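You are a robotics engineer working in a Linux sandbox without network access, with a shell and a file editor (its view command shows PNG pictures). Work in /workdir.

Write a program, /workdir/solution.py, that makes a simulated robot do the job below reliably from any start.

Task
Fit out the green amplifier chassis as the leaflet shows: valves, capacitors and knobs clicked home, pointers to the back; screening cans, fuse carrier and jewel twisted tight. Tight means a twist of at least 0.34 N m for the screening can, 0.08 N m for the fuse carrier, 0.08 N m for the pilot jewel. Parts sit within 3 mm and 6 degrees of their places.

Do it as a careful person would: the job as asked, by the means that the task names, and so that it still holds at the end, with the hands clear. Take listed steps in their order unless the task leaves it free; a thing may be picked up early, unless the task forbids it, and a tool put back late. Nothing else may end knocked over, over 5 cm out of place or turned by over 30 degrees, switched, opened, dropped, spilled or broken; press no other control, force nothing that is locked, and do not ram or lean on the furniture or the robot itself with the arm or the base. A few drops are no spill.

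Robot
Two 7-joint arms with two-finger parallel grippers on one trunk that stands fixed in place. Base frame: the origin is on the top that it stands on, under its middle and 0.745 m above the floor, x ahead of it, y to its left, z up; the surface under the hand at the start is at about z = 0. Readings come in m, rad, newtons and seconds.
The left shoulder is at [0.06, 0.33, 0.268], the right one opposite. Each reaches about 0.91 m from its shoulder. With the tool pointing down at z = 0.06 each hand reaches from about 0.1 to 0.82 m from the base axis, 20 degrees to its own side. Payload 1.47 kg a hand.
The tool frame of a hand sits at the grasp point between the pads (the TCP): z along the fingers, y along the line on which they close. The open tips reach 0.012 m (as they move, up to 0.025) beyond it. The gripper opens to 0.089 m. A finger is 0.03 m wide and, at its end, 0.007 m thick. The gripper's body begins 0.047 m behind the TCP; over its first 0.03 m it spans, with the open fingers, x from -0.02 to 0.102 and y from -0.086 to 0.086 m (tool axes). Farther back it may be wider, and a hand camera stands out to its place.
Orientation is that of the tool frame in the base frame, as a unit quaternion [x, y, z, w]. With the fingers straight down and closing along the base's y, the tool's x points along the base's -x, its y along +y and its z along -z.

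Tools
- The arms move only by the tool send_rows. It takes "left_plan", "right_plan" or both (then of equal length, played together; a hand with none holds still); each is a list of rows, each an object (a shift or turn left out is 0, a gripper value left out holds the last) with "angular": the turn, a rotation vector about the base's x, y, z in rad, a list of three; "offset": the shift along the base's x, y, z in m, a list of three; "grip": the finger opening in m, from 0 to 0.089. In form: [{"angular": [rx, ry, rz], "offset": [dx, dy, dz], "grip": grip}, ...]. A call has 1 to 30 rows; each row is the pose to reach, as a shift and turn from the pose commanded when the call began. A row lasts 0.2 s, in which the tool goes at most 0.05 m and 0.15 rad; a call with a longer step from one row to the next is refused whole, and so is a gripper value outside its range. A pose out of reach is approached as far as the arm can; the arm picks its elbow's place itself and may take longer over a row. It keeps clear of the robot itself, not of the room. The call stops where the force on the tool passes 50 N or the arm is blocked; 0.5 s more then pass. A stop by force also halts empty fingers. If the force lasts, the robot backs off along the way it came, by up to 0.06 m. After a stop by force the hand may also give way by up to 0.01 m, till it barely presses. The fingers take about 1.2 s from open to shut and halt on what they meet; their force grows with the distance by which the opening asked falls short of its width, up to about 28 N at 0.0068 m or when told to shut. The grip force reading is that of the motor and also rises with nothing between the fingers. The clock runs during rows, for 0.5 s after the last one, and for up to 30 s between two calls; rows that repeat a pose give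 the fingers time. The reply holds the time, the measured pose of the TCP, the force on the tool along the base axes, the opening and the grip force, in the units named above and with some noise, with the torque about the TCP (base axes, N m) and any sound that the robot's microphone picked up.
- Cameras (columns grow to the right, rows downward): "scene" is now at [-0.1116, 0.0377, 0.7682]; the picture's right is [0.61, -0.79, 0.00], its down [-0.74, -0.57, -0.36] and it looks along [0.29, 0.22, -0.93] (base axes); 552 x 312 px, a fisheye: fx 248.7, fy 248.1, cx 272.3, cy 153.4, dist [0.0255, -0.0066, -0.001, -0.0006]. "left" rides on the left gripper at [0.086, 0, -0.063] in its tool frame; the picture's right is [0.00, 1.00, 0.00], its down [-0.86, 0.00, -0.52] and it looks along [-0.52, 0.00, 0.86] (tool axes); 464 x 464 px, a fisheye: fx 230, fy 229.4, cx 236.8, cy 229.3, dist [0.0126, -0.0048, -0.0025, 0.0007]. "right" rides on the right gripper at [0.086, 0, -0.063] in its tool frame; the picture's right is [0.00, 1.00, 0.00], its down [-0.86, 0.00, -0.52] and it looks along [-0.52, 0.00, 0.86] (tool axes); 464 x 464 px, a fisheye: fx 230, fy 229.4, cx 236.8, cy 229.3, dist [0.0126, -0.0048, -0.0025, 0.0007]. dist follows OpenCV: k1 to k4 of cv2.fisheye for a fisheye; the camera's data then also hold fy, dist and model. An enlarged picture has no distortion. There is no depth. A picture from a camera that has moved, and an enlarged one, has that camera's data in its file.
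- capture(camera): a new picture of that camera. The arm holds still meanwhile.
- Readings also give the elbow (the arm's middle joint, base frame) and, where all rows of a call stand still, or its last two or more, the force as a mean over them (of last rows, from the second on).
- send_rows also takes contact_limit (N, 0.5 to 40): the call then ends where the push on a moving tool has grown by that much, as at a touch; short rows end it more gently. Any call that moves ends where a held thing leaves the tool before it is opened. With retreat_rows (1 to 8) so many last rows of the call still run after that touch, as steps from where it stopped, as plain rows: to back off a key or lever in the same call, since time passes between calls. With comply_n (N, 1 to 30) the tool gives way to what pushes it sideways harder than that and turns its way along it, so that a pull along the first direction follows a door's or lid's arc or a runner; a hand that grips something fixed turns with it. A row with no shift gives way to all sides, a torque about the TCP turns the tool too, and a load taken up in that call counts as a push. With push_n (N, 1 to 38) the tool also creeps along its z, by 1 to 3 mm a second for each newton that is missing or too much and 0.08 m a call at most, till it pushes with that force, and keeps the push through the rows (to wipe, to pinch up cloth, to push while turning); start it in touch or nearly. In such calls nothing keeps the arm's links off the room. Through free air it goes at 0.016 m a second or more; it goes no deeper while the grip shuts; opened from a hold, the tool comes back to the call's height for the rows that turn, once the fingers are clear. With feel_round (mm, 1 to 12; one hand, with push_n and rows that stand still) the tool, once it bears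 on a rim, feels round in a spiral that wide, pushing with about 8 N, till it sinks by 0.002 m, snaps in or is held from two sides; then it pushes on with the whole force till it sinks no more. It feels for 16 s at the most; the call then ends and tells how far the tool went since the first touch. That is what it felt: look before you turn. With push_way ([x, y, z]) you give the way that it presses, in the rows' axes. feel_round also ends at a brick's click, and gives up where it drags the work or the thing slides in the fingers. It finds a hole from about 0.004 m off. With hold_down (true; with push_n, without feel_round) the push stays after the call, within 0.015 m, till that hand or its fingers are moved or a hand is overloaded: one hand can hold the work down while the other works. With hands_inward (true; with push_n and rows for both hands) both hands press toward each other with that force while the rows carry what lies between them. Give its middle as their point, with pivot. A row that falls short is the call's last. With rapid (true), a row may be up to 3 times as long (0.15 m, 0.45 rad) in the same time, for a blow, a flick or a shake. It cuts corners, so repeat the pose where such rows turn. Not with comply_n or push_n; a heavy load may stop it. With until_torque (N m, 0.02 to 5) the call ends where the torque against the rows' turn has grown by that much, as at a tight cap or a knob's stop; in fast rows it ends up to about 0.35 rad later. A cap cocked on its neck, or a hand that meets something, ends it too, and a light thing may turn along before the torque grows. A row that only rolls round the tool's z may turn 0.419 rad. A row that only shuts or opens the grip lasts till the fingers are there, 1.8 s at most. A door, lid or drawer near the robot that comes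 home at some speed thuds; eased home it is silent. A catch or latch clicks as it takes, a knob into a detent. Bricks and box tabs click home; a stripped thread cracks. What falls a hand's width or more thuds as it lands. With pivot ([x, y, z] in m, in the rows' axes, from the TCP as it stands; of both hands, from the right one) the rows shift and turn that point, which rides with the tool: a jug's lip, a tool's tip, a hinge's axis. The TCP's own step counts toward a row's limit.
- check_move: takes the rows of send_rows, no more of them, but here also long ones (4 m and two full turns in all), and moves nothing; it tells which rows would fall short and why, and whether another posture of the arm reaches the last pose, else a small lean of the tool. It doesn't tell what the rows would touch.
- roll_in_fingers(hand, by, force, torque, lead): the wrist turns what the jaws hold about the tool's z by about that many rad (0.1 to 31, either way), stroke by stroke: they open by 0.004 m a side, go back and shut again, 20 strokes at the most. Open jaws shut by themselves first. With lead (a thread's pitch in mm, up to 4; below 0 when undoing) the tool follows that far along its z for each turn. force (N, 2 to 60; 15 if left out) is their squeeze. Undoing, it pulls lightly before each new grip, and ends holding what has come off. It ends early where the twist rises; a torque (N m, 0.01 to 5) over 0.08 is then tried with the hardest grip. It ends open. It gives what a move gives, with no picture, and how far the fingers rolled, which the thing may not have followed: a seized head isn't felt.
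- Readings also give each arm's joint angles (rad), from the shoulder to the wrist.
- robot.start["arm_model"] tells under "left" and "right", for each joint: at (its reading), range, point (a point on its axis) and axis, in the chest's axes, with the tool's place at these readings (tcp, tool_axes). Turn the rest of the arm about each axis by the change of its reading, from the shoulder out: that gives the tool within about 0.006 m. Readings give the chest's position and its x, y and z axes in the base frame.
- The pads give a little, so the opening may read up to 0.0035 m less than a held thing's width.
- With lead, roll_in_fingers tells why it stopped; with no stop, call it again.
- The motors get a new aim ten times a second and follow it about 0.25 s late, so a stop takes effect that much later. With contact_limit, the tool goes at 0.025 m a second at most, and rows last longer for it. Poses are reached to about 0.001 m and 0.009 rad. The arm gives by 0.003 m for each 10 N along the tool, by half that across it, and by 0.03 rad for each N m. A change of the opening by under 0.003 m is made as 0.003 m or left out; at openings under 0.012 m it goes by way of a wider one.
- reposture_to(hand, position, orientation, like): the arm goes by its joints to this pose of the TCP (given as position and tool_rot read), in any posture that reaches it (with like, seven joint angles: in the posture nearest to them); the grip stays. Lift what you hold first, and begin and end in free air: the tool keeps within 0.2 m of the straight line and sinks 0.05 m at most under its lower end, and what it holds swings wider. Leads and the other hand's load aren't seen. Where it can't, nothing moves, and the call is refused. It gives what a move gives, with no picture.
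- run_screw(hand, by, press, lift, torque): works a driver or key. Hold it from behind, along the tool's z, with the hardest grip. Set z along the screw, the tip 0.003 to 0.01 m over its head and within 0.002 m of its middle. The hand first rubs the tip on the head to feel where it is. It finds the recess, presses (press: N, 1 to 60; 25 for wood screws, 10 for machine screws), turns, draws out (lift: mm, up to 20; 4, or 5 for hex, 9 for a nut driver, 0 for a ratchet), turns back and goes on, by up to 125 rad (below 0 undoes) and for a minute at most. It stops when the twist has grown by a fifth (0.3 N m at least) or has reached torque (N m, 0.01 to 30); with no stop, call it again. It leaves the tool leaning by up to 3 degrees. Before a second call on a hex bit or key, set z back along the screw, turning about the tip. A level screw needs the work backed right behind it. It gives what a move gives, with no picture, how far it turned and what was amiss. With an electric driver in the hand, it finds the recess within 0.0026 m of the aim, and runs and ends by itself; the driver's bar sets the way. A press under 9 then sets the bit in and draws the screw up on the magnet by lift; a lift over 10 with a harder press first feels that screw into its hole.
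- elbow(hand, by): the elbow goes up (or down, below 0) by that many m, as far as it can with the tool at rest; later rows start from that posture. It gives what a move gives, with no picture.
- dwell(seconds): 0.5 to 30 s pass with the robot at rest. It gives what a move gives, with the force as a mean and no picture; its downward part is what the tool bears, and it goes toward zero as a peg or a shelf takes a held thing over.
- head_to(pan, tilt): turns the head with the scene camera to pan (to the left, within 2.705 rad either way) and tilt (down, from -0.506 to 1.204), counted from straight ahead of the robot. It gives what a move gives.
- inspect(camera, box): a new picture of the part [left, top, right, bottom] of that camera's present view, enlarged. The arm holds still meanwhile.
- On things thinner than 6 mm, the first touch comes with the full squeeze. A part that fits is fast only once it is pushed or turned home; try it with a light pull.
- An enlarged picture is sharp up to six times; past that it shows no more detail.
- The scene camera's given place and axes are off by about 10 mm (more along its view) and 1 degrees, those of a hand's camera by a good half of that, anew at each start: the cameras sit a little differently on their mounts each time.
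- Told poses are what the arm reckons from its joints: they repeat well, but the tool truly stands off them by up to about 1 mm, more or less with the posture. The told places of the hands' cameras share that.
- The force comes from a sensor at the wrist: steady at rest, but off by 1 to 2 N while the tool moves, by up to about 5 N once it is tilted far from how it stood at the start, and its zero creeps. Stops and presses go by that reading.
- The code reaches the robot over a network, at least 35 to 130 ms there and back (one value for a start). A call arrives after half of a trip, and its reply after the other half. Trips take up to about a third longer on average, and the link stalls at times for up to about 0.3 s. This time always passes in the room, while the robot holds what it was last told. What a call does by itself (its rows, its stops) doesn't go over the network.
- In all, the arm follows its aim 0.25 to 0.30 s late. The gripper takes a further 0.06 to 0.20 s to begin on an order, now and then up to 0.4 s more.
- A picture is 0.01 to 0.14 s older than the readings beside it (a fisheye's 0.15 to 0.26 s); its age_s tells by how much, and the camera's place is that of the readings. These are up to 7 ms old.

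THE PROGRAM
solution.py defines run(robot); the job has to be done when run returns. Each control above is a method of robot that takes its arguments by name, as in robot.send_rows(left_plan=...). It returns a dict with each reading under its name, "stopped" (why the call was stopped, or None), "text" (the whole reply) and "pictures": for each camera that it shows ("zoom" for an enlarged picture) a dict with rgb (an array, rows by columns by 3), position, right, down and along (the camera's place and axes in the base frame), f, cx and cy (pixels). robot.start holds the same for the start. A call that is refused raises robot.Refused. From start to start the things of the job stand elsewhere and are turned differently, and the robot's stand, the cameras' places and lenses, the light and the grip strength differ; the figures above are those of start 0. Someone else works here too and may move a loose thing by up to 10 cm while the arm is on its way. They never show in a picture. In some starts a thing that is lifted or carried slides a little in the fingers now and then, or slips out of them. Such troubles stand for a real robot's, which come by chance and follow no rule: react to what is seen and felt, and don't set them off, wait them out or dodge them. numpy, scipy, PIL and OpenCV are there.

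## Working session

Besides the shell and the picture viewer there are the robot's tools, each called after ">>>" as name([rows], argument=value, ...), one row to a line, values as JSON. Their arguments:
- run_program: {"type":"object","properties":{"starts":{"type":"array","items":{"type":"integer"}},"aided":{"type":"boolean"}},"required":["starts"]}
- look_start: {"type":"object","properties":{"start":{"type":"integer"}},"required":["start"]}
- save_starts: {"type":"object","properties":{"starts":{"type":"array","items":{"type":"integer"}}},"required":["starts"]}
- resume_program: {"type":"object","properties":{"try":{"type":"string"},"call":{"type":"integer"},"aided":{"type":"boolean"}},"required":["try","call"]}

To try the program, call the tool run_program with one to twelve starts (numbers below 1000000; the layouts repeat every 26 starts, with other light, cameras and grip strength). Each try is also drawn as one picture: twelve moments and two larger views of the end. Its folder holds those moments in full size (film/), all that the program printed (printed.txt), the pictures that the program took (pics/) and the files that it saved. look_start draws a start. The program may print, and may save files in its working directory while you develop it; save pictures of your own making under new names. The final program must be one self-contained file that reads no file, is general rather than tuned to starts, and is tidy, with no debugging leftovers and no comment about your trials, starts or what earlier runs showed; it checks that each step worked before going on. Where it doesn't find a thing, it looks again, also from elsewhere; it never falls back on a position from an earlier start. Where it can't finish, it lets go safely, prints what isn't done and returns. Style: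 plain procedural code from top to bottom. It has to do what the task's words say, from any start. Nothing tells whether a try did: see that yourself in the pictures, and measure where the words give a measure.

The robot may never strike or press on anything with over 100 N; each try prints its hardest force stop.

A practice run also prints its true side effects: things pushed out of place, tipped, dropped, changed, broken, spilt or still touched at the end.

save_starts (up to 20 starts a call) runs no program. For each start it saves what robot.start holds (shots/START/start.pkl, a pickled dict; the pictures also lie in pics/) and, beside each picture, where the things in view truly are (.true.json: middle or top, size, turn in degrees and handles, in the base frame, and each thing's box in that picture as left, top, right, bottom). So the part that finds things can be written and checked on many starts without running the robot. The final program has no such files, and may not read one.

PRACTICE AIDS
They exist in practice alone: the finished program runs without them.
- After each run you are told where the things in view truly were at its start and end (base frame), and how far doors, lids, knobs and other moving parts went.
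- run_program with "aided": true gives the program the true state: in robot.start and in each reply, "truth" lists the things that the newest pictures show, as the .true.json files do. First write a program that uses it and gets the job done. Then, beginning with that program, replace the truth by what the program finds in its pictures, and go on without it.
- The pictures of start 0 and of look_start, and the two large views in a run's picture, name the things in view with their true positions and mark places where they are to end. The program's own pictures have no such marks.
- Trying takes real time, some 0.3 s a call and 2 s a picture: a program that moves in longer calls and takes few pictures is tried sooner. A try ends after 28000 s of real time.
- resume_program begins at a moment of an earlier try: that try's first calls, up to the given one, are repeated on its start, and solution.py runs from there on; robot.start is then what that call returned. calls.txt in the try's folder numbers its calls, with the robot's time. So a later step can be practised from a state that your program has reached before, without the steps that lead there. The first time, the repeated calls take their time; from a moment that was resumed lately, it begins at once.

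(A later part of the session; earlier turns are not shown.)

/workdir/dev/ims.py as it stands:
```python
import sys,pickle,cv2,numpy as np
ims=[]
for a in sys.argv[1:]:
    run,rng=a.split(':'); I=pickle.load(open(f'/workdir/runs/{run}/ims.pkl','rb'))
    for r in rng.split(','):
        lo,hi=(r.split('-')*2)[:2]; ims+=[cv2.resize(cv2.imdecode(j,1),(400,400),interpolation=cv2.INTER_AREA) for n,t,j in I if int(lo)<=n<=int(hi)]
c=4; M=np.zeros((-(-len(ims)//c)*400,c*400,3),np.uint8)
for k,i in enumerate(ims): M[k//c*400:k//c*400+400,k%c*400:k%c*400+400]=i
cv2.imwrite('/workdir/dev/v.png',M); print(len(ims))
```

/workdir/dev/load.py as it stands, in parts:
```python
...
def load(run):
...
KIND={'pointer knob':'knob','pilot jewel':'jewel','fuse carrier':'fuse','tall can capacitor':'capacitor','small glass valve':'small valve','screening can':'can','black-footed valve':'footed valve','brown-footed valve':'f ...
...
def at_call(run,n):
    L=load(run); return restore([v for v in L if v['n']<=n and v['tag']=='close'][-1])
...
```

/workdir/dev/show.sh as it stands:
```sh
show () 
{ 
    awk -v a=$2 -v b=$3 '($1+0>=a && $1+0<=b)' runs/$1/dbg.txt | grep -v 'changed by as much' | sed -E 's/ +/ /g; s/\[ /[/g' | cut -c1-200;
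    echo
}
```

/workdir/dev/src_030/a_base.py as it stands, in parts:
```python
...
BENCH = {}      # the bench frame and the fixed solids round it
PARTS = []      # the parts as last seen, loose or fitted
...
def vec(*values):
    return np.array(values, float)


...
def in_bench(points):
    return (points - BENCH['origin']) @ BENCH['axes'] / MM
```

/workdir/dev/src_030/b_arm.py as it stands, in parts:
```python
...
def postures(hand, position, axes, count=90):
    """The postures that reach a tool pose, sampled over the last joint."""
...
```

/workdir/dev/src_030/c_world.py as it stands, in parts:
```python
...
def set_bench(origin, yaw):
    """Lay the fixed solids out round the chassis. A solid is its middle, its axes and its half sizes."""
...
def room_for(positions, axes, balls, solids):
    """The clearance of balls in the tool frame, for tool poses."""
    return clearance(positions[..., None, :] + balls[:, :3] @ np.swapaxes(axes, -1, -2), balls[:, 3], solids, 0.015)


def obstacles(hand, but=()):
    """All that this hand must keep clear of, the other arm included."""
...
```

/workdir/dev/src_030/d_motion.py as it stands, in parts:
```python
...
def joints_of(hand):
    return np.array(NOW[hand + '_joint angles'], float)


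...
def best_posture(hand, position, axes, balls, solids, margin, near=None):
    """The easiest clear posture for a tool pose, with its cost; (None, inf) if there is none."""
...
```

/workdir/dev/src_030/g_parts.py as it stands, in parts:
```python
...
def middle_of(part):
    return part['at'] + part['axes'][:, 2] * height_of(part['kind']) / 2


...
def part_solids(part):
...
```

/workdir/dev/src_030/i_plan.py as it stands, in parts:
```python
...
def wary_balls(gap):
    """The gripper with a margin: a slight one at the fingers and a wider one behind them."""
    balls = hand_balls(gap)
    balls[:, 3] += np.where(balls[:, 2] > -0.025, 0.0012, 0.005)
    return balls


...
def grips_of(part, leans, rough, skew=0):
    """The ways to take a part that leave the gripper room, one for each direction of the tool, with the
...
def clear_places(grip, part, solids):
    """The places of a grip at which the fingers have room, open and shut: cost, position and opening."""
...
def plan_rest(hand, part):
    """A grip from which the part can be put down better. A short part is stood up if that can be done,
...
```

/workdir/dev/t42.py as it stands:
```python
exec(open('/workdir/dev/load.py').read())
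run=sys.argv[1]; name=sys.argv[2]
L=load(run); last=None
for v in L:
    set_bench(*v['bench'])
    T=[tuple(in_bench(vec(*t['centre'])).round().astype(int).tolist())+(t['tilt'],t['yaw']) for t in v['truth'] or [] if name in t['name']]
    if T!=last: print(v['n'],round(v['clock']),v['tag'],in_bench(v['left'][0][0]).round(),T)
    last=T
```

View /workdir/dev/v.png

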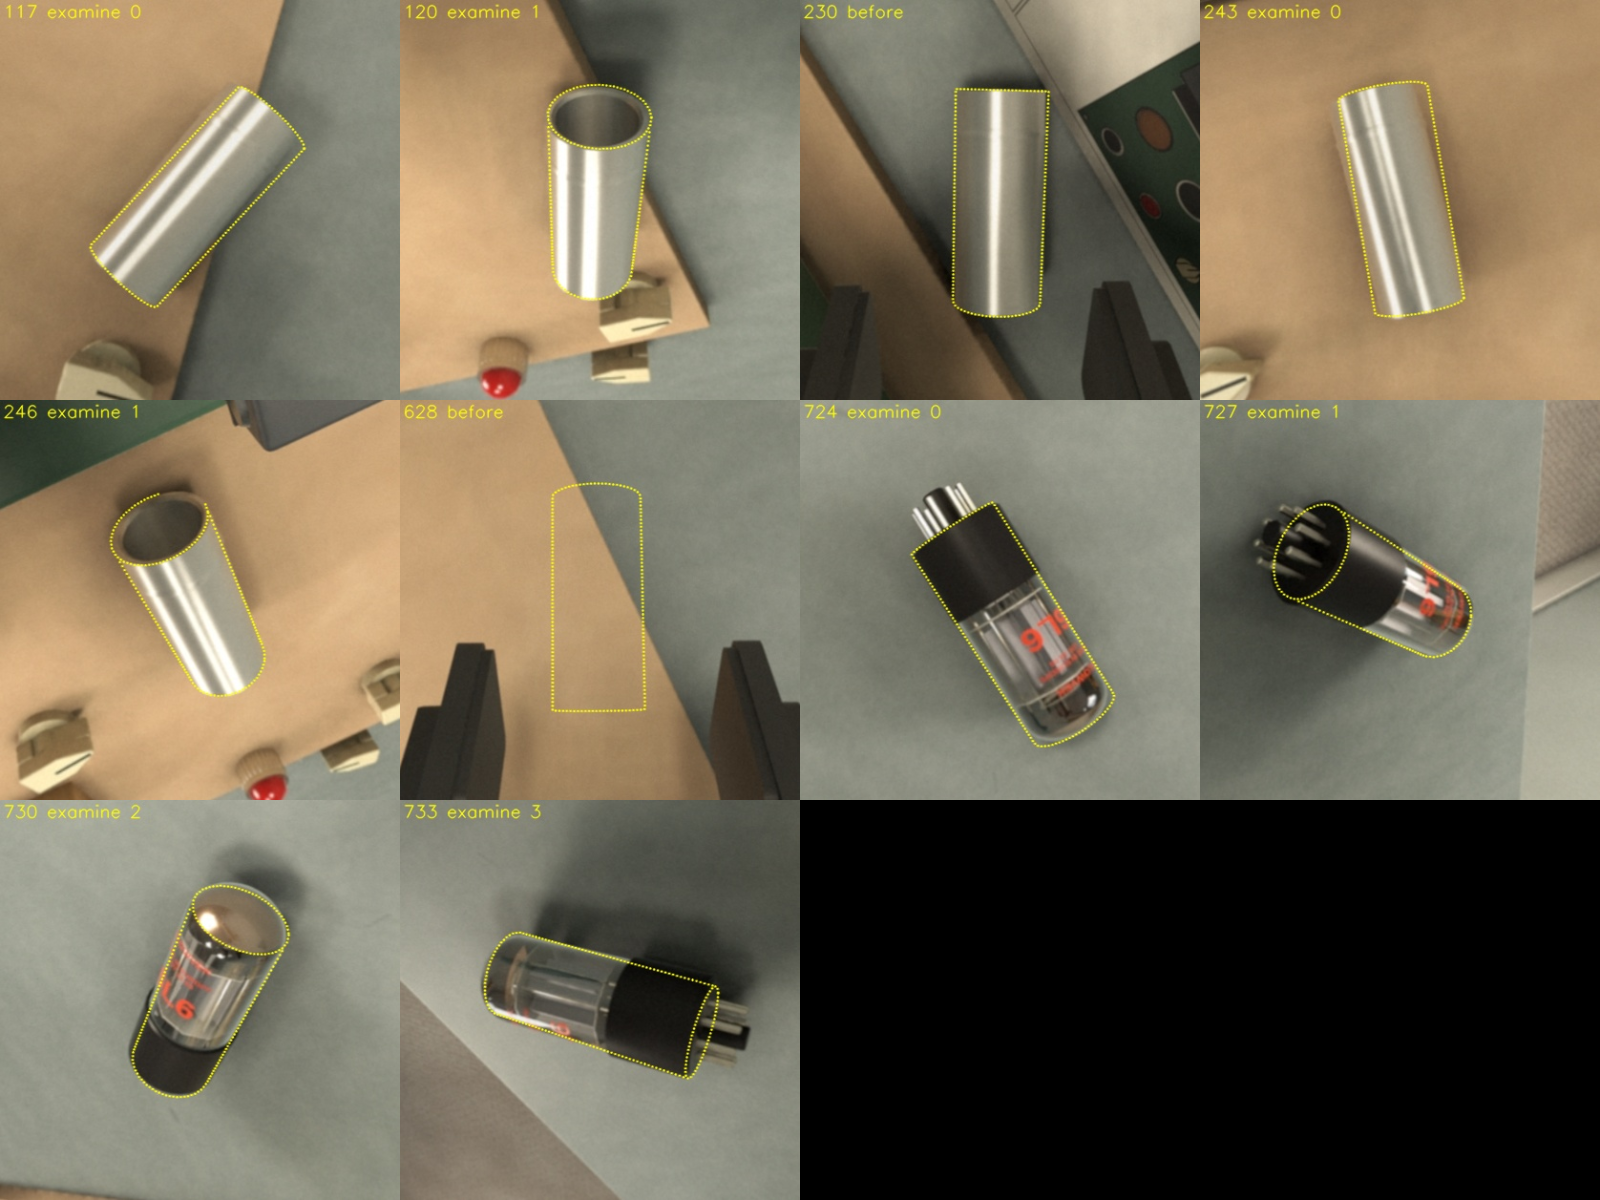

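```bash
cd /workdir; ls runs | tr '\n' ' ' | cut -c1-2500; echo; grep -l . runs/*_start3/dbg.txt runs/*_start29/dbg.txt; for r in $(ls -d runs/02[3-6]_start3 2>/dev/null); do b=$(basename $r); echo == $b; python3 dev/t42.py $b screening | cut -c1-200 | head -6;  python3 dev/t42.py $b black | cut -c1-200 | head -4; done
```

```text
003_start1 004_start0 005_start0 006_start0 007_start0 007_start2 007_start5 008_start0 009_start0 010_start0 011_start2 012_start10 013_start10 014_start10 015_start8 016_start8 017_start24 018_start10 019_start10 019_start3 019_start5 019_start8 020_start5 020_start8 021_start0 021_start11 021_start14 021_start2 021_start21 021_start24 021_start4 021_start6 022_start0 022_start10 022_start21 022_start4 023_start0 023_start1 023_start3 023_start5 023_start6 023_start7 023_start8 024_start1 024_start11 024_start13 024_start2 024_start3 024_start5 024_start7 024_start9 025_start5 026_start26 026_start27 026_start32 026_start34 026_start36 026_start38 026_start39 026_start40 026_start41 026_start42 026_start43 026_start44 027_start44 028_start44 029_start40 030_start28 030_start29 030_start30 030_start31 030_start33 030_start45 030_start46 030_start47 030_start48 030_start49 030_start50 030_start51 

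runs/023_start3/dbg.txt
runs/024_start3/dbg.txt
runs/030_start29/dbg.txt
== 023_start3
101 66 tile [ 349. -200.  304.] [(46, 152, 15, 90, -76.0), (287, 108, 27, 90, -69.0), (119, -230, 15, 90, -21.0)]
101 66 tile [ 349. -200.  304.] [(-291, -5, 60, 0, -135.0), (-189, -180, 23, 102, 97.0)]
== 024_start3
101 65 tile [ 349. -200.  304.] [(46, 152, 15, 90, -76.0), (286, 109, 27, 90, -69.0), (120, -229, 15, 90, -21.0)]
361 429 close [ -71. -322.  134.] [(-120, -271, 14, 90, -67.0), (286, 109, 27, 90, -69.0), (120, -229, 15, 90, -21.0)]
387 473 close [353.  95. 114.] [(-118, -274, 14, 90, -66.0), (288, 112, 26, 89, -67.0), (120, -229, 15, 90, -21.0)]
650 1048 close [ 28. -23. 194.] [(37, -7, 183, 0, 82.0), (288, 112, 26, 89, -67.0), (120, -229, 15, 90, -21.0)]
679 1098 close [328.  89. 109.] [(38, -8, 99, 0, -8.0), (288, 112, 26, 89, -67.0), (120, -229, 15, 90, -21.0)]
696 1127 close [102. -10. 197.] [(38, -8, 99, 0, -8.0), (84, -9, 178, 0, -155.0), (120, -229, 15, 90, -21.0)]
101 65 tile [ 349. -200.  304.] [(-291, -6, 60, 0, -135.0), (-189, -180, 23, 102, 97.0)]
387 473 close [353.  95. 114.] [(-291, -6, 60, 0, -135.0), (-143, -221, 16, 91, 0.0)]
773 1258 close [-16.  -8. 161.] [(-16, -8, 140, 0, -120.0), (-143, -221, 16, 91, 0.0)]
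786 1277 close [-224. -221.   99.] [(-17, -8, 109, 0, -120.0), (-143, -221, 16, 91, 0.0)]
```

```bash
cd /workdir; cat > dev/t43.py <<'E'
exec(open('/workdir/dev/load.py').read())
import os
for run in sorted(os.listdir('/workdir/runs')):
    if run[:3] not in sys.argv[1:] or not os.path.exists(f'/workdir/runs/{run}/log.pkl'): continue
    L=pickle.load(open(f'/workdir/runs/{run}/log.pkl','rb')); last=None; out=[]; seen=[]
    for v in L:
        if not v.get('truth'): continue
        set_bench(*v['bench'])
        T=[(t['name'],in_bench(vec(*t['centre']))) for t in v['truth'] if t['name'] in KIND]
        if last is not None:
            tcp=in_bench(v['left'][0][0])
            for n,p in T:
                if p[2]<62 and not any(n==m and np.linalg.norm(p-q)<12 for m,q in seen) and np.linalg.norm((p-tcp)[:2])>130:
                    old=[q for m,q in last if m==n and not any(n==k and np.linalg.norm(q-r)<12 for k,r in T)]
                    if old:
                        q=min(old,key=lambda q:np.linalg.norm(q-p)); out.append('%d %s %s->%s (%d)'%(v['n'],KIND[n][:5],q.round().astype(int).tolist(),p.round().astype(int).tolist(),np.linalg.norm(q-p)))
        seen+=[t for t in T if not any(t[0]==m and np.linalg.norm(t[1]-q)<12 for m,q in seen)]
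        last=T
    print(run,'; '.join(out)[:330])
E
python3 dev/t43.py 024 025 026 030
```

```text
024_start1 256 knob [325, 66, 23]->[342, -4, 23] (71)
024_start11 795 foote [-292, -185, 22]->[-416, -301, 16] (170)
024_start13 
024_start2 428 small [-223, -4, 49]->[-251, -11, 38] (30)
024_start3 387 foote [-189, -180, 23]->[-143, -221, 16] (61)
024_start5 
024_start7 
024_start9 
025_start5 
026_start26 
026_start27 
026_start32 
026_start34 
026_start36 
026_start38 
026_start39 
026_start40 
026_start41 264 can [376, 90, 26]->[354, 71, 27] (29)
026_start42 193 foote [-268, -270, 16]->[-212, -343, 16] (92)
026_start43 
026_start44 
030_start28 
030_start29 243 foote [-189, -180, 23]->[-62, -307, 16] (179); 243 can [286, 108, 27]->[351, 386, 14] (285); 322 jewel [380, 22, 24]->[345, 74, 24] (62)
030_start30 
030_start31 
030_start33 
030_start45 
030_start46 
030_start47 
030_start48 
030_start49 250 knob [212, 1, 23]->[233, -91, 23] (94)
030_start50 
030_start51 
```

```bash
cd /workdir; . dev/show.sh; show 030_start49 0 620 | grep -E 'can|STOCK|rest plan|survey' | cut -c1-170 | head -40; python3 dev/t42.py 030_start49 screening | head -3 | cut -c1-200; cat dev/src/f_bench.py | sed -n 1,161p
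```

```text
 101 68.2 survey 45 tiles; leaflet True
 135 155.9 examine 0 can [382. 67. 27.] sc 7240 col 2.44 sh 0.90 err [0.1 -0. 0.6] tilt 90/89 vote 0.0
 138 160.3 examine 1 can [382. 67. 27.] sc 12798 col 2.15 sh 0.90 err [0.4 -0.1 0.5] tilt 90/89 vote 2.9
 141 164.8 examine 0 can [148. -225. 17.] sc 8074 col 2.73 sh 0.91 err [1.4 0. 1.7] tilt 94/90 vote 0.0
 144 169.1 examine 1 can [149. -225. 15.] sc 14572 col 2.49 sh 0.94 err [0.4 0.1 -0.4] tilt 90/90 vote 2.4
 148 174.7 examine 0 can [-61. 150. 15.] sc 6087 col 2.03 sh 0.88 err [0.5 0.6 -0.4] tilt 90/90 vote 0.0
 151 180.8 examine 1 can [-61. 150. 15.] sc 11540 col 1.86 sh 0.90 err [0.1 0.3 -0.4] tilt 90/90 vote 1.6
 218 271.8 STOCK {'knob': 4, 'jewel': 1, 'fuse': 1, 'capacitor': 2, 'small valve': 3, 'can': 3, 'footed valve': 3} unsure [] cpu 118
 405 729.5 rest plan capacitor [-383. 190. 17.] cost 3.0 -> [-140. -210. 17.] [-0. -1. 0.]
 510 907.6 STEP can (39, -8) ref 5 cpu 159
 516 915.7 before can [382. 67. 27.] sc 6327 col 2.17 sh 0.84 err [0.4 -0.2 0.5] tilt 90/89 shift [0. -0.1 -0. ]
 527 932.5 in hand can [38. -8. 179.] sc -10 col -0.46 sh 0.80 err [0.6 0.1 -0.2] tilt 3/0 | moved [0.2 0. -0.5] rot [-0. -3.4 0. ] was sh 0.78 err [0.4 0.1 0.2] tilt 0/0
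 552 976.9 STEP can (85, -8) ref 7 cpu 161
 552 976.9 rest plan can [149. -225. 15.] cost 2.0 -> [300. 70. 27.] [0.7 0.7 0. ]
 557 990.4 before can [149. -225. 15.] sc 5196 col 1.76 sh 0.93 err [0.5 0.1 -0.3] tilt 90/90 shift [0.1 -0.1 0.1]
 571 1011.3 examine 0 can [301. 72. 27.] sc 7042 col 2.27 sh 0.95 err [0.2 -0.3 -0.4] tilt 90/90 vote 0.0
 574 1015.6 examine 1 can [301. 73. 27.] sc 13299 col 2.18 sh 0.94 err [0.4 -0.6 -0.4] tilt 90/90 vote 2.8
 578 1022.8 before can [301. 71. 27.] sc 6423 col 2.22 sh 0.83 err [-0.6 0. -0.4] tilt 90/90 shift [-1. 0.7 -0. ]
 586 1035.5 in hand can [85. -8. 179.] sc 1790 col 0.22 sh 0.85 err [-0.1 -0.3 0.1] tilt 1/0 | moved [0.4 -0.1 0.1] rot [0. 0.5 -0. ] was sh 0.85 err [-0.4 -0.2 -0. ] til
 611 1079.1 STEP can (131, -8) ref 7 cpu 171
 611 1079.1 FAILED can
101 68 tile [ 351. -212.  292.] [(-60, 150, 15, 90, -44.0), (382, 67, 26, 89, -173.0), (149, -225, 15, 90, -94.0)]
527 932 close [ 22. -11. 197.] [(-60, 150, 15, 90, -44.0), (39, -8, 179, 0, 40.0), (149, -225, 15, 90, -94.0)]
557 990 close [ 138. -213.  101.] [(-60, 150, 15, 90, -44.0), (39, -8, 99, 0, -50.0), (149, -225, 15, 90, -94.0)]
# ---------------------------------------------------------------- the chassis and the calibration

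SOCKETS = PLACES['footed valve'] + PLACES['small valve']
VANTAGES = [                                # the tool's yaw and lean, and the camera's place in bench mm
    (1.6, 0.1, 0, -10, 376), (1.6, 0, 85, -40, 226), (0.1, 0, 100, -20, 236), (-1.5, 0, -40, 10, 236),
    (-1.5, 0, 60, 0, 336), (-3.0, 0, 40, -20, 236), (0.1, 0, -30, -20, 236), (-3.0, 0.5, -100, -20, 296),
    (-1.5, 0, 100, 10, 236), (0.8, 0.5, 130, 70, 276), (-0.8, 0.5, 150, -70, 276), (0, 0.6, 220, 0, 276),
    (2.4, 0, 70, -30, 236), (-2.3, 0, 70, 10, 236),
]


def match_chassis(view, middle, half, step, yaws):
    """Origin and yaw of the chassis, roughly, from its green top and its light sockets; or None."""
    points = grid(vec(*middle[:2], 0.066), np.eye(3), half, step)
    red, green, blue = np.log(sample(view['rgb'], project(view, points)) + np.float32(8)).transpose(2, 0, 1)
    greenness = green - (red + blue) / 2
    image = np.dstack([((greenness - np.median(greenness)) / 0.14).clip(-0.2, 1), green])
    best = (0.55, None)
    for yaw in yaws:
        x, y, _ = (grid(np.zeros(3), np.eye(3), 0.212, step) @ about_z(yaw) / MM).transpose(2, 0, 1)
        top, rim = (np.abs(x) < 160) & (np.abs(y) < 85), (np.abs(x) < 182) & (np.abs(y) < 107)
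        light, dark = [np.any([np.hypot(x - s[0], y - s[1]) < 14 for s in group], 0)
                       for group in (SOCKETS[3:], SOCKETS[:3])]
        painted = top & ~light & ~dark & ~((np.abs(x) > 78) & (y > 28))
        pattern = np.dstack([painted / painted.sum() - (rim & ~top) / (rim & ~top).sum(),
                             0.2 * (light / light.sum() - dark / dark.sum())])
        _, score, _, (u, v) = cv2.minMaxLoc(cv2.matchTemplate(image, pattern.astype(np.float32), cv2.TM_CCORR))
        if score > best[0]:
            best = (score, (points[v + len(x) // 2, u + len(x) // 2] * (1, 1, 0), yaw))
    return best[1]


def find_chassis():
    for pan, tilt in ((0.5, 1.0), (0.0, 0.9), (1.0, 0.9), (-0.5, 0.9), (0.5, 0.7)):
        call('head_to', pan=pan, tilt=tilt)
        view = told_view(call('capture', camera='scene')['pictures']['scene'])
        found = match_chassis(view, vec(0.45, 0.1), (0.55, 0.7), 0.004, np.radians(np.arange(-180, 180, 3)))
        if found:
            set_bench(*found)
            return True
    return False


def find_socket(view, place, reach):
    """Where the ring of contacts of this socket shows in the plane of its top, or None."""
    step, octal = 0.0002, place[2] > 14
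    if octal:
        dots = [(8.7 * np.cos(a), 8.7 * np.sin(a), 1.6) for a in np.arange(8) * np.pi / 4]
    else:
        dots = [(6.1 * np.cos(a), 6.1 * np.sin(a), 1.05) for a in np.arange(9) * np.pi / 5] + [(0, 0, 2.8)]
    half = 0.0124 if octal else 0.009
    flat = grid(np.zeros(3), np.eye(3), half, step) / MM
    pattern = sum(((r - np.hypot(flat[..., 0] - x, flat[..., 1] - y)) / 0.4 + 0.5).clip(0, 1) for x, y, r in dots)
    middle = on_bench(place[0], place[1], place[3])
    patch = sample(view['rgb'][..., 1], project(view, grid(middle, BENCH['axes'], half + reach, step)))
    match = cv2.matchTemplate(patch.astype(np.float32), (pattern if octal else -pattern).astype(np.float32),
                              cv2.TM_CCOEFF_NORMED)
    _, best, _, (u, v) = cv2.minMaxLoc(match)
    if best < 0.6 or min(u, v) == 0 or max(u, v) == len(match) - 1:
        return None
    return middle + BENCH['axes'] @ vec(u - len(match) // 2, v - len(match) // 2, 0) * step


def go_to_vantage(hand, yaw, lean, *eye):
    axes = about_z(BENCH['yaw'] + yaw) @ about_y(np.pi - lean)
    position = on_bench(*eye) - axes @ MOUNTS[hand]['eye']
    joints, _ = best_posture(hand, position, axes, tool_balls(hand), obstacles(hand), 0.015, joints_of(hand))
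    return joints is not None and go_and_settle(hand, joints)


def sight_sockets(hand, sockets):
    """Those of the sockets that the camera finds from where it is: each with its view and its direction."""
    sightings = []
    for group in (SOCKETS[:3], SOCKETS[3:]):
        wanted = [place for place in group if place in sockets]
        view = wanted and zoom(hand, on_bench(group[1][0], -8, 77), 0.075)
        for place in wanted if view else ():
            seen = find_socket(view, place, 0.02)
            if seen is not None:
                sightings.append((view, unit((seen - view['eye']) @ view['axes']), place))
    return sightings


def adjust(sightings, slack):
    """The changes to the camera's mount and to the bench frame that suit the sightings, each within about
    its slack (a shift and a turn of either); None if the sightings disagree."""
    def misses(x):
        shift, turned, errors = BENCH['origin'] + x[6:9], about_z(BENCH['yaw'] + x[9]), []
        for view, direction, place in sightings:
            view = corrected(view, x)
            local = (shift + turned @ vec(place[0], place[1], place[3]) * MM - view['eye']) @ view['axes']
            errors.append(np.cross(local, direction) / 0.0003)
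        return np.r_[np.ravel(errors), x / np.repeat(slack, (3, 3, 2, 1, 1))]
    fit = least_squares(misses, np.zeros(10), loss='soft_l1', x_scale=0.01)
    return fit.x if 0.0003 * np.median(np.abs(fit.fun[:-10])) < 0.0007 else None


def calibrate(hand):
    """Look at the sockets from several sides, to correct the camera's mount and to settle the bench frame."""
    sightings, views = [], 0
    for vantage in VANTAGES:
        if views >= 7 and len(sightings) >= 3.5 * views:
            break
        if not go_to_vantage(hand, *vantage):
            continue
        if not sightings:
            yaws = BENCH['yaw'] + np.radians(np.arange(-6, 7))
            set_bench(*match_chassis(photograph(hand), BENCH['origin'], 0.27, 0.002, yaws)
                      or (BENCH['origin'], BENCH['yaw']))
        sightings += sight_sockets(hand, SOCKETS)
        views += 1
    change = adjust(sightings, (0.006, 0.012, 0.05, 0.0003, 0.1)) if len(sightings) >= 8 else None
    if change is None:
        return False
    MOUNTS[hand] = corrected(MOUNTS[hand], change)
    set_bench(BENCH['origin'] + change[6:9], BENCH['yaw'] + change[9])
    return True


def follow_chassis(hand):
    """Measure the empty sockets again. If the chassis was pushed, the bench frame and the fitted parts go along."""
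    fitted, sightings, eyes = [part for part in PARTS if part.get('fitted')], [], []
    empty = [place for place in SOCKETS
             if all(np.linalg.norm(in_bench(part['at'])[:2] - place[:2]) > 10 for part in fitted)]
    while len(eyes) < 4 and look_at(hand, on_bench(np.mean(empty, 0)[0], -8, 77), 0.19, UP, (), eyes):
        eyes.append(view_from(hand, *pose_of(hand))['eye'])
        sightings += sight_sockets(hand, empty)
    change = adjust(sightings, (1e-5, 1e-5, 0.02, 1e-4, 0.03)) if len(sightings) >= 3 else None
    dbg('  CHASSIS', len(eyes), len(sightings), change is not None and (change[6:9] / MM, np.degrees(change[9])))
    if change is not None and np.linalg.norm(change[6:8]) + 0.13 * abs(change[9]) > 0.0008:
        places = [in_bench(part['at']) for part in fitted]
        kept = {name: BENCH['solids'][name] for name in ('leaflet', 'leaflet foot') if name in BENCH['solids']}
        set_bench(BENCH['origin'] + change[6:9], BENCH['yaw'] + change[9])
        BENCH['solids'].update(kept)
        for part, place in zip(fitted, places):
            part['at'] = on_bench(*place)


def find_leaflet(views):
    """Place the leaflet by the step in brightness along its foot and its sides. False if it does not show."""
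    def contrast(stands, edge, inward):
        solids = [leaflet(*stand, 0) for stand in stands]
        middles, axes, steps = np.array([s[0] for s in solids]), np.array([s[1] for s in solids]), []
        for view in views:
            inner, outer = (sample(blur(view['rgb'][..., 0], 0.7), project(
                view, middles[:, None] + (edge + side * inward) @ axes.transpose(0, 2, 1) * MM)) for side in (4, -4))
            steps.append(np.log((inner + 8) / (outer + 8)).clip(-0.1, 0.4) * (outer > 35) * (inner > 35))
        scores = np.max(steps, 0).mean(1) + np.mean(steps, (0, 2))
        return stands[scores.argmax()], scores.max()

    foot = np.array([(x, 0, -150) for x in range(-120, 121, 6)])
    sides = np.array([(x, 0, z) for x in (-210, 210) for z in range(-145, 0, 6)])
    (_, y, yaw), found = contrast([(0, y, yaw) for y in range(-40, 41) for yaw in np.arange(-20, 21) * 0.008], foot, UP)
    stand, seen = contrast([(x, y + x * np.tan(yaw), yaw) for x in range(-130, 131)], sides, -sides * (1 / 210, 0, 0))
    if min(found, seen) > 0.25:
        middle, axes, half = BENCH['solids']['leaflet'] = leaflet(*stand, 3)
        level = frame(UP, axes[:, 0])
        BENCH['solids']['leaflet foot'] = (middle * (1, 1, 0) + 0.015 * level[:, 1], level, vec(half[0], 0.088, 0.003))
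    return min(found, seen) > 0.25
```

```bash
cd /workdir; cat > dev/t44.py <<'E'
exec(open('/workdir/dev/load.py').read())
for run in ['030_start49','030_start51','030_start33','026_start44']:
    v=at_call(run,218 if run=='030_start49' else 230); hand='left'
    m,ax,h=BENCH['solids']['leaflet']; print(run,'leaflet',in_bench(m).round(), 'foot', in_bench(m-ax[:,2]*0.15).round(), np.degrees(np.arctan2(*(BENCH['axes'].T@ax[:,0])[[1,0]])).round(1))
    for p in PARTS:
        b=in_bench(middle_of(p))
        if b[1]>85 and abs(b[0])<200:
            t=time.time(); f=plan_rest(hand,p); print('  ',p['kind'],b.round(),(BENCH['axes'].T@p['axes'][:,2]).round(2),f and (round(f['cost'],1),(BENCH['axes'].T@f['axes']).round(2).T.tolist()),'%.0fs'%(time.time()-t))
E
OMP_NUM_THREADS=1 python3 dev/t44.py; python3 dev/ims.py 030_start49:148-151; cat dev/src/b_arm.py | sed -n 1,101p
```

```text
030_start49 leaflet [-16. 236. 131.] foot [-16. 163.   0.] -0.0
   can [-61. 150.  15.] [-1.   -0.01  0.  ] None 5s
030_start51 leaflet [ 17. 265. 131.] foot [ 15. 192.   0.] -1.4
030_start33 leaflet [ -1. 255. 131.] foot [ -1. 182.  -0.] 0.0
026_start44 leaflet [-10. 238. 131.] foot [-11. 165.   0.] -0.9
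2
# ---------------------------------------------------------------- the arms

UPPER_ARM, FOREARM, WRIST = vec(0.0525, 0, 0.293), vec(-0.0775, 0, 0.3425), vec(-0.076, 0, 0.2468)
SHOULDER = {'left': vec(0.06, 0.33, 0.268), 'right': vec(0.06, -0.33, 0.268)}
JOINT_SIGN = {'left': vec(-1, 1, -1, 1, -1, 1, -1), 'right': np.ones(7)}
JOINT_LOW = vec(-2.9, -1.9, -2.9, 0.05, -2.9, -1.5, -2.9)
JOINT_HIGH = vec(2.9, 1.9, 2.9, 3.05, 2.9, 2.4, 2.9)
JOINT_WEIGHT = vec(1, 1, 1, 1, 0.8, 0.8, 0.6)


def forward(hand, joints):
    """Tool position and axes, elbow, wrist and the forearm's direction for one or many postures."""
    q = np.moveaxis(joints * JOINT_SIGN[hand], -1, 0)
    upper = about_z(q[0]) @ about_y(q[1]) @ about_z(q[2])
    fore = upper @ about_y(q[3])
    last = fore @ about_z(q[4]) @ about_y(q[5])
    elbow = SHOULDER[hand] + upper @ UPPER_ARM
    wrist = elbow + fore @ FOREARM
    return wrist + last @ WRIST, last @ about_z(q[6] + np.pi), elbow, wrist, fore[..., 2]


def within_limits(joints):
    return ((joints > JOINT_LOW) & (joints < JOINT_HIGH)).all(-1)


def postures(hand, position, axes, count=90):
    """The postures that reach a tool pose, sampled over the last joint."""
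    q7 = np.tile(np.linspace(-2.85, 2.85, count), 2)
    last = axes @ about_z(-q7 - np.pi)
    span = position - last @ WRIST - SHOULDER[hand]
    a, b = np.linalg.norm(UPPER_ARM), np.linalg.norm(FOREARM)
    bend = ((span ** 2).sum(1) - a * a - b * b) / (2 * a * b)
    q4 = np.arccos(bend.clip(-1, 1)) + np.arctan2(*UPPER_ARM[::2]) - np.arctan2(*FOREARM[::2])
    local = about_y(-q4) @ UPPER_ARM + FOREARM
    u, v = (span * last[:, :, 0]).sum(1), (span * last[:, :, 2]).sum(1)
    share = local[:, 2] / np.hypot(u, v)
    good = (np.abs(bend) < 0.985) & (np.abs(share) < 1)
    angle = np.arctan2(u, v) + np.repeat([1, -1], count) * np.arccos(share.clip(-1, 1))
    z = np.sin(angle)[:, None] * last[:, :, 0] + np.cos(angle)[:, None] * last[:, :, 2]
    x = (span - local[:, 2:] * z) / local[:, :1]
    fore = np.stack([x, np.cross(z, x), z], -1)
    y = np.einsum('nji,nj->ni', fore, last[:, :, 1])
    q5, q6 = np.arctan2(-y[:, 0], y[:, 1]), (2 - angle) % (2 * np.pi) - 2
    upper = fore @ about_y(-q4)
    found = []
    for s in (1, -1):
        q1 = np.arctan2(s * upper[:, 1, 2], s * upper[:, 0, 2])
        q3 = np.arctan2(s * upper[:, 2, 1], -s * upper[:, 2, 0])
        q = np.c_[q1, s * np.arccos(upper[:, 2, 2].clip(-1, 1)), q3, q4, q5, q6, q7] * JOINT_SIGN[hand]
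        found.append(q[good & within_limits(q)])
    return np.vstack(found)


def awkwardness(hand, joints):
    """Low for a posture with the elbow up and the joints well inside their ranges."""
    room = np.minimum(joints - JOINT_LOW, JOINT_HIGH - joints)
    return (4 * (0.57 - forward(hand, joints)[2][..., 2]) + 0.15 * joints[..., 2] ** 2
            + 0.12 * joints[..., 4] ** 2 + 0.05 * joints[..., 0] ** 2 + 2 * (0.2 - room).clip(0).sum(-1))


def follow(hand, joints, position, axes):
    """The posture in which the arm arrives when rows lead it to a pose nearby, or None."""
    for _ in range(25):
        p, r = forward(hand, joints + np.vstack([np.zeros(7), 1e-5 * np.eye(7)]))[:2]
        error = np.r_[position - p[0], 0.3 * turn_between(r[0], axes)]
        if np.linalg.norm(error) < 3e-4:
            return joints if within_limits(joints) else None
        spin = (r[1:] @ r[0].T)[:, [2, 0, 1], [1, 2, 0]]
        slope = np.c_[p[1:] - p[0], 0.3 * spin].T / 1e-5
        step = slope.T @ np.linalg.solve(slope @ slope.T + 1e-4 * np.eye(6), error)
        joints = joints + step * min(1.0, 0.25 / np.abs(step).max())
    return None


def fingertip(gap):
    """How far the fingertips reach beyond the TCP at this opening."""
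    return np.sqrt(0.055 ** 2 - (gap / 2 - 0.0089) ** 2) - 0.030


def hand_balls(gap):
    """The gripper as balls (x, y, z, radius) in the tool frame."""
    tip, half = fingertip(gap) / MM, gap / 2 / MM
    balls = [(0, 0, -130, 39), (0, 0, -165, 42), (-44, 0, -100, 24), (88, 0, -83, 27), (55, 0, -112, 14)]
    for s in (1, -1):
        balls += [(x, s * (half + y), tip, 0) for x in (-15, -5, 5, 15) for y in (0, 6)]
        balls += [(x, s * (half + 3.5), tip - z, 3.5) for x in (-11.5, 11.5) for z in (7, 16, 26, 38)]
        balls += [(x, s * (half + 5.5), tip - z, 5.5) for x in (-4, 4) for z in (14, 25)]
        balls += [(0, s * (half + 10), -20, 11), (0, s * (half + 20), -38, 14), (0, s * (half + 30), -57, 16),
                  (0, s * 32, -70, 24), (0, s * 11, -70, 24), (0, s * 24, -100, 31), (0, s * 40, -165, 18)]
    return np.array(balls) * MM


def arm_balls(hand, joints):
    """The arm from the flange back to the elbow, as centres (..., n, 3) and radii."""
    position, axes, elbow, wrist, along = forward(hand, joints)
    centres = [position - back * axes[..., 2] for back in (0.205, 0.25)]
    centres += [wrist - back * along for back in (0, 0.07, 0.14, 0.21, 0.28)]
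    centres += [elbow, elbow + 0.25 * (SHOULDER[hand] - elbow)]
    return np.stack(centres, -2), vec(50, 55, 70, 62, 56, 58, 66, 82, 68) * MM
```

View /workdir/runs/030_start49/film.png

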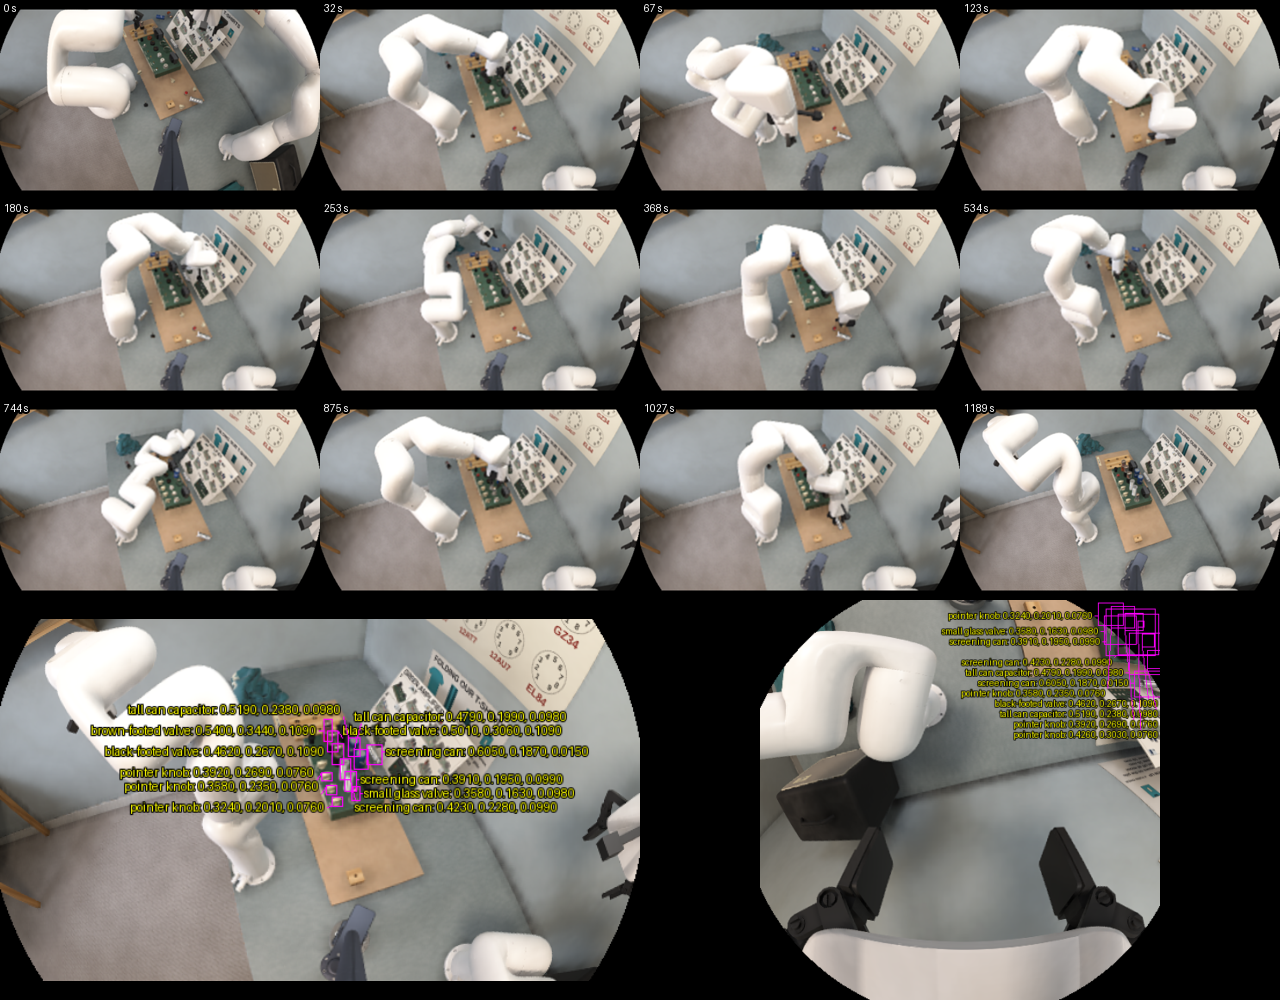

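```bash
cd /workdir; cat > dev/t45.py <<'E'
exec(open('/workdir/dev/load.py').read())
v=at_call('030_start49',218); hand='left'
part=[p for p in PARTS if in_bench(middle_of(p))[1]>85 and abs(in_bench(middle_of(p))[0])<200][0]
solids=obstacles(hand,[part]); names=list(BENCH['solids'])+['o1','o2','o3']+[p['kind'] for p in PARTS if p is not part for _ in part_solids(p)]
for g in grips_of(part,np.radians(np.arange(-172.5,181,7.5)),2):
    A=BENCH['axes'].T@g['axes']
    if g['width']<0.05 and abs(A[0,2])>0.7: continue
    r=room_for(g['positions'],g['axes'],wary_balls(g['width']),solids); k=r.argmax()
    if r[k]<-0.006: continue
    worst=sorted((round(room_for(g['positions'][k],g['axes'],wary_balls(g['width']),[s])*1000,1),str(n)) for n,s in zip(names,solids))[:2]
    cp=clear_places(g,part,solids)
    s=''
    if cp:
        c,pos,gap=cp[0]; j,c=best_posture(hand,pos,g['axes'],wary_balls(gap)[:3],solids,0.008,joints_of(hand)); s='posture %s n=%d'%(j is not None,len(postures(hand,pos,g['axes'])))
    print('w %.0f x %s z %s best %.1f'%(g['width']*1000,A[:,0].round(2),A[:,2].round(2),r[k]*1000),in_bench(g['positions'][k]).round(),worst,len(cp),s)
E
OMP_NUM_THREADS=1 python3 dev/t45.py | cut -c1-220 | head -70
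```

```text
w 29 x [-0.79 -0.1   0.6 ] z [-0.61  0.11 -0.78] best -2.8 [-91. 146.  39.] [(np.float64(-2.8), 'chassis'), (np.float64(-2.8), 'leaflet')] 0 
w 29 x [-0.87 -0.09  0.49] z [-0.5   0.12 -0.86] best -1.6 [-22. 147.  37.] [(np.float64(-1.6), 'leaflet'), (np.float64(-0.6), 'chassis')] 0 
w 29 x [-0.92 -0.07  0.38] z [-0.38  0.13 -0.91] best -2.0 [-40. 146.  37.] [(np.float64(-2.0), 'leaflet'), (np.float64(1.9), 'chassis')] 0 
w 29 x [-0.92 -0.01  0.38] z [-0.38 -0.   -0.92] best -4.7 [-95. 149.  40.] [(np.float64(-4.7), 'leaflet'), (np.float64(2.3), 'transformer')] 0 
w 29 x [-0.96 -0.09  0.25] z [-0.26  0.28 -0.92] best -5.6 [-71. 142.  39.] [(np.float64(-5.6), 'chassis'), (np.float64(-5.3), '(-36, 52)')] 0 
w 29 x [-0.97 -0.05  0.26] z [-0.26  0.14 -0.96] best -2.0 [-80. 146.  40.] [(np.float64(-2.0), 'leaflet'), (np.float64(-2.0), 'transformer')] 0 
w 29 x [-0.97 -0.01  0.26] z [-0.26 -0.   -0.97] best -3.6 [-98. 149.  40.] [(np.float64(-3.6), 'leaflet'), (np.float64(0.8), 'transformer')] 0 
w 29 x [-0.99 -0.05  0.12] z [-0.13  0.29 -0.95] best -5.5 [-23. 143.  37.] [(np.float64(-5.5), 'chassis'), (np.float64(-3.8), '(-36, 52)')] 0 
w 29 x [-0.99 -0.03  0.13] z [-0.13  0.15 -0.98] best -1.9 [-71. 146.  39.] [(np.float64(-1.9), 'leaflet'), (np.float64(-1.2), 'transformer')] 0 
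w 29 x [-0.99 -0.01  0.13] z [-0.13 -0.   -0.99] best -3.2 [-101.  149.   39.] [(np.float64(-3.2), 'leaflet'), (np.float64(0.7), 'transformer')] 0 
w 29 x [-1.   -0.01 -0.  ] z [-0.    0.3  -0.96] best -5.4 [-18. 143.  37.] [(np.float64(-5.4), '(-36, 52)'), (np.float64(-4.9), 'chassis')] 0 
w 29 x [-1.   -0.01 -0.  ] z [-0.    0.15 -0.99] best -1.8 [-58. 146.  38.] [(np.float64(-1.8), 'leaflet'), (np.float64(-1.5), 'transformer')] 0 
w 29 x [-1.   -0.01 -0.  ] z [ 0.  0. -1.] best -3.5 [-104.  149.   38.] [(np.float64(-3.5), 'leaflet'), (np.float64(0.6), 'transformer')] 0 
w 29 x [-0.99  0.01 -0.13] z [ 0.13  0.15 -0.98] best -1.9 [-45. 146.  39.] [(np.float64(-1.9), 'leaflet'), (np.float64(-1.6), 'transformer')] 0 
w 29 x [-0.99 -0.01 -0.13] z [ 0.13  0.   -0.99] best -3.2 [-87. 149.  39.] [(np.float64(-3.2), 'leaflet'), (np.float64(0.7), 'transformer')] 0 
w 29 x [-0.97  0.03 -0.26] z [ 0.26  0.15 -0.96] best -2.3 [-32. 146.  40.] [(np.float64(-2.3), 'leaflet'), (np.float64(-1.8), 'transformer')] 0 
w 29 x [-0.97 -0.01 -0.26] z [ 0.26  0.   -0.97] best -3.4 [-88. 149.  40.] [(np.float64(-3.4), 'leaflet'), (np.float64(0.6), 'transformer')] 0 
w 29 x [-0.92  0.05 -0.38] z [ 0.38  0.14 -0.91] best -3.8 [-23. 147.  34.] [(np.float64(-3.8), 'transformer'), (np.float64(-3.1), 'leaflet')] 0 
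w 29 x [-0.92 -0.01 -0.38] z [ 0.38  0.   -0.92] best -4.3 [-89. 149.  40.] [(np.float64(-4.3), 'leaflet'), (np.float64(0.5), 'transformer')] 0 
w 29 x [ 0.92 -0.05  0.38] z [ 0.38  0.14 -0.91] best -3.8 [-23. 147.  34.] [(np.float64(-3.8), 'transformer'), (np.float64(-3.1), 'leaflet')] 0 
w 29 x [0.92 0.01 0.38] z [ 0.38  0.   -0.92] best -4.3 [-89. 149.  40.] [(np.float64(-4.3), 'leaflet'), (np.float64(0.5), 'transformer')] 0 
w 29 x [ 0.97 -0.03  0.26] z [ 0.26  0.15 -0.96] best -2.3 [-32. 146.  40.] [(np.float64(-2.3), 'leaflet'), (np.float64(-1.8), 'transformer')] 0 
w 29 x [0.97 0.01 0.26] z [ 0.26  0.   -0.97] best -3.4 [-88. 149.  40.] [(np.float64(-3.4), 'leaflet'), (np.float64(0.6), 'transformer')] 0 
w 29 x [ 0.99 -0.01  0.13] z [ 0.13  0.15 -0.98] best -1.9 [-45. 146.  39.] [(np.float64(-1.9), 'leaflet'), (np.float64(-1.6), 'transformer')] 0 
w 29 x [0.99 0.01 0.13] z [ 0.13  0.   -0.99] best -3.2 [-87. 149.  39.] [(np.float64(-3.2), 'leaflet'), (np.float64(0.7), 'transformer')] 0 
w 29 x [ 1.    0.01 -0.  ] z [-0.    0.3  -0.96] best -5.4 [-18. 143.  37.] [(np.float64(-5.4), '(-36, 52)'), (np.float64(-4.9), 'chassis')] 0 
w 29 x [ 1.    0.01 -0.  ] z [-0.    0.15 -0.99] best -1.8 [-58. 146.  38.] [(np.float64(-1.8), 'leaflet'), (np.float64(-1.5), 'transformer')] 0 
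w 29 x [ 1.    0.01 -0.  ] z [-0.  0. -1.] best -3.5 [-104.  149.   38.] [(np.float64(-3.5), 'leaflet'), (np.float64(0.6), 'transformer')] 0 
w 29 x [ 0.99  0.05 -0.12] z [-0.13  0.29 -0.95] best -5.5 [-23. 143.  37.] [(np.float64(-5.5), 'chassis'), (np.float64(-3.8), '(-36, 52)')] 0 
w 29 x [ 0.99  0.03 -0.13] z [-0.13  0.15 -0.98] best -1.9 [-71. 146.  39.] [(np.float64(-1.9), 'leaflet'), (np.float64(-1.2), 'transformer')] 0 
w 29 x [ 0.99  0.01 -0.13] z [-0.13 -0.   -0.99] best -3.2 [-101.  149.   39.] [(np.float64(-3.2), 'leaflet'), (np.float64(0.7), 'transformer')] 0 
w 29 x [ 0.96  0.09 -0.25] z [-0.26  0.28 -0.92] best -5.6 [-71. 142.  39.] [(np.float64(-5.6), 'chassis'), (np.float64(-5.3), '(-36, 52)')] 0 
w 29 x [ 0.97  0.05 -0.26] z [-0.26  0.14 -0.96] best -2.0 [-80. 146.  40.] [(np.float64(-2.0), 'leaflet'), (np.float64(-2.0), 'transformer')] 0 
w 29 x [ 0.97  0.01 -0.26] z [-0.26 -0.   -0.97] best -3.6 [-98. 149.  40.] [(np.float64(-3.6), 'leaflet'), (np.float64(0.8), 'transformer')] 0 
w 29 x [ 0.92  0.07 -0.38] z [-0.38  0.13 -0.91] best -2.0 [-40. 146.  37.] [(np.float64(-2.0), 'leaflet'), (np.float64(1.9), 'chassis')] 0 
w 29 x [ 0.92  0.01 -0.38] z [-0.38 -0.   -0.92] best -4.7 [-95. 149.  40.] [(np.float64(-4.7), 'leaflet'), (np.float64(2.3), 'transformer')] 0 
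w 29 x [ 0.87  0.09 -0.49] z [-0.5   0.12 -0.86] best -1.6 [-22. 147.  37.] [(np.float64(-1.6), 'leaflet'), (np.float64(-0.6), 'chassis')] 0 
w 29 x [ 0.79  0.1  -0.6 ] z [-0.61  0.11 -0.78] best -2.8 [-91. 146.  39.] [(np.float64(-2.8), 'chassis'), (np.float64(-2.8), 'leaflet')] 0 
w 70 x [-0.01  0.97 -0.26] z [ 0.   -0.26 -0.97] best -6.0 [-61. 163.  18.] [(np.float64(-6.0), 'leaflet'), (np.float64(-5.5), "('left', 'column')")] 0 
w 70 x [-0.01  0.92 -0.38] z [ 0.   -0.38 -0.92] best -5.2 [-61. 151.  31.] [(np.float64(-5.2), 'leaflet'), (np.float64(5.9), 'leaflet foot')] 0 
```

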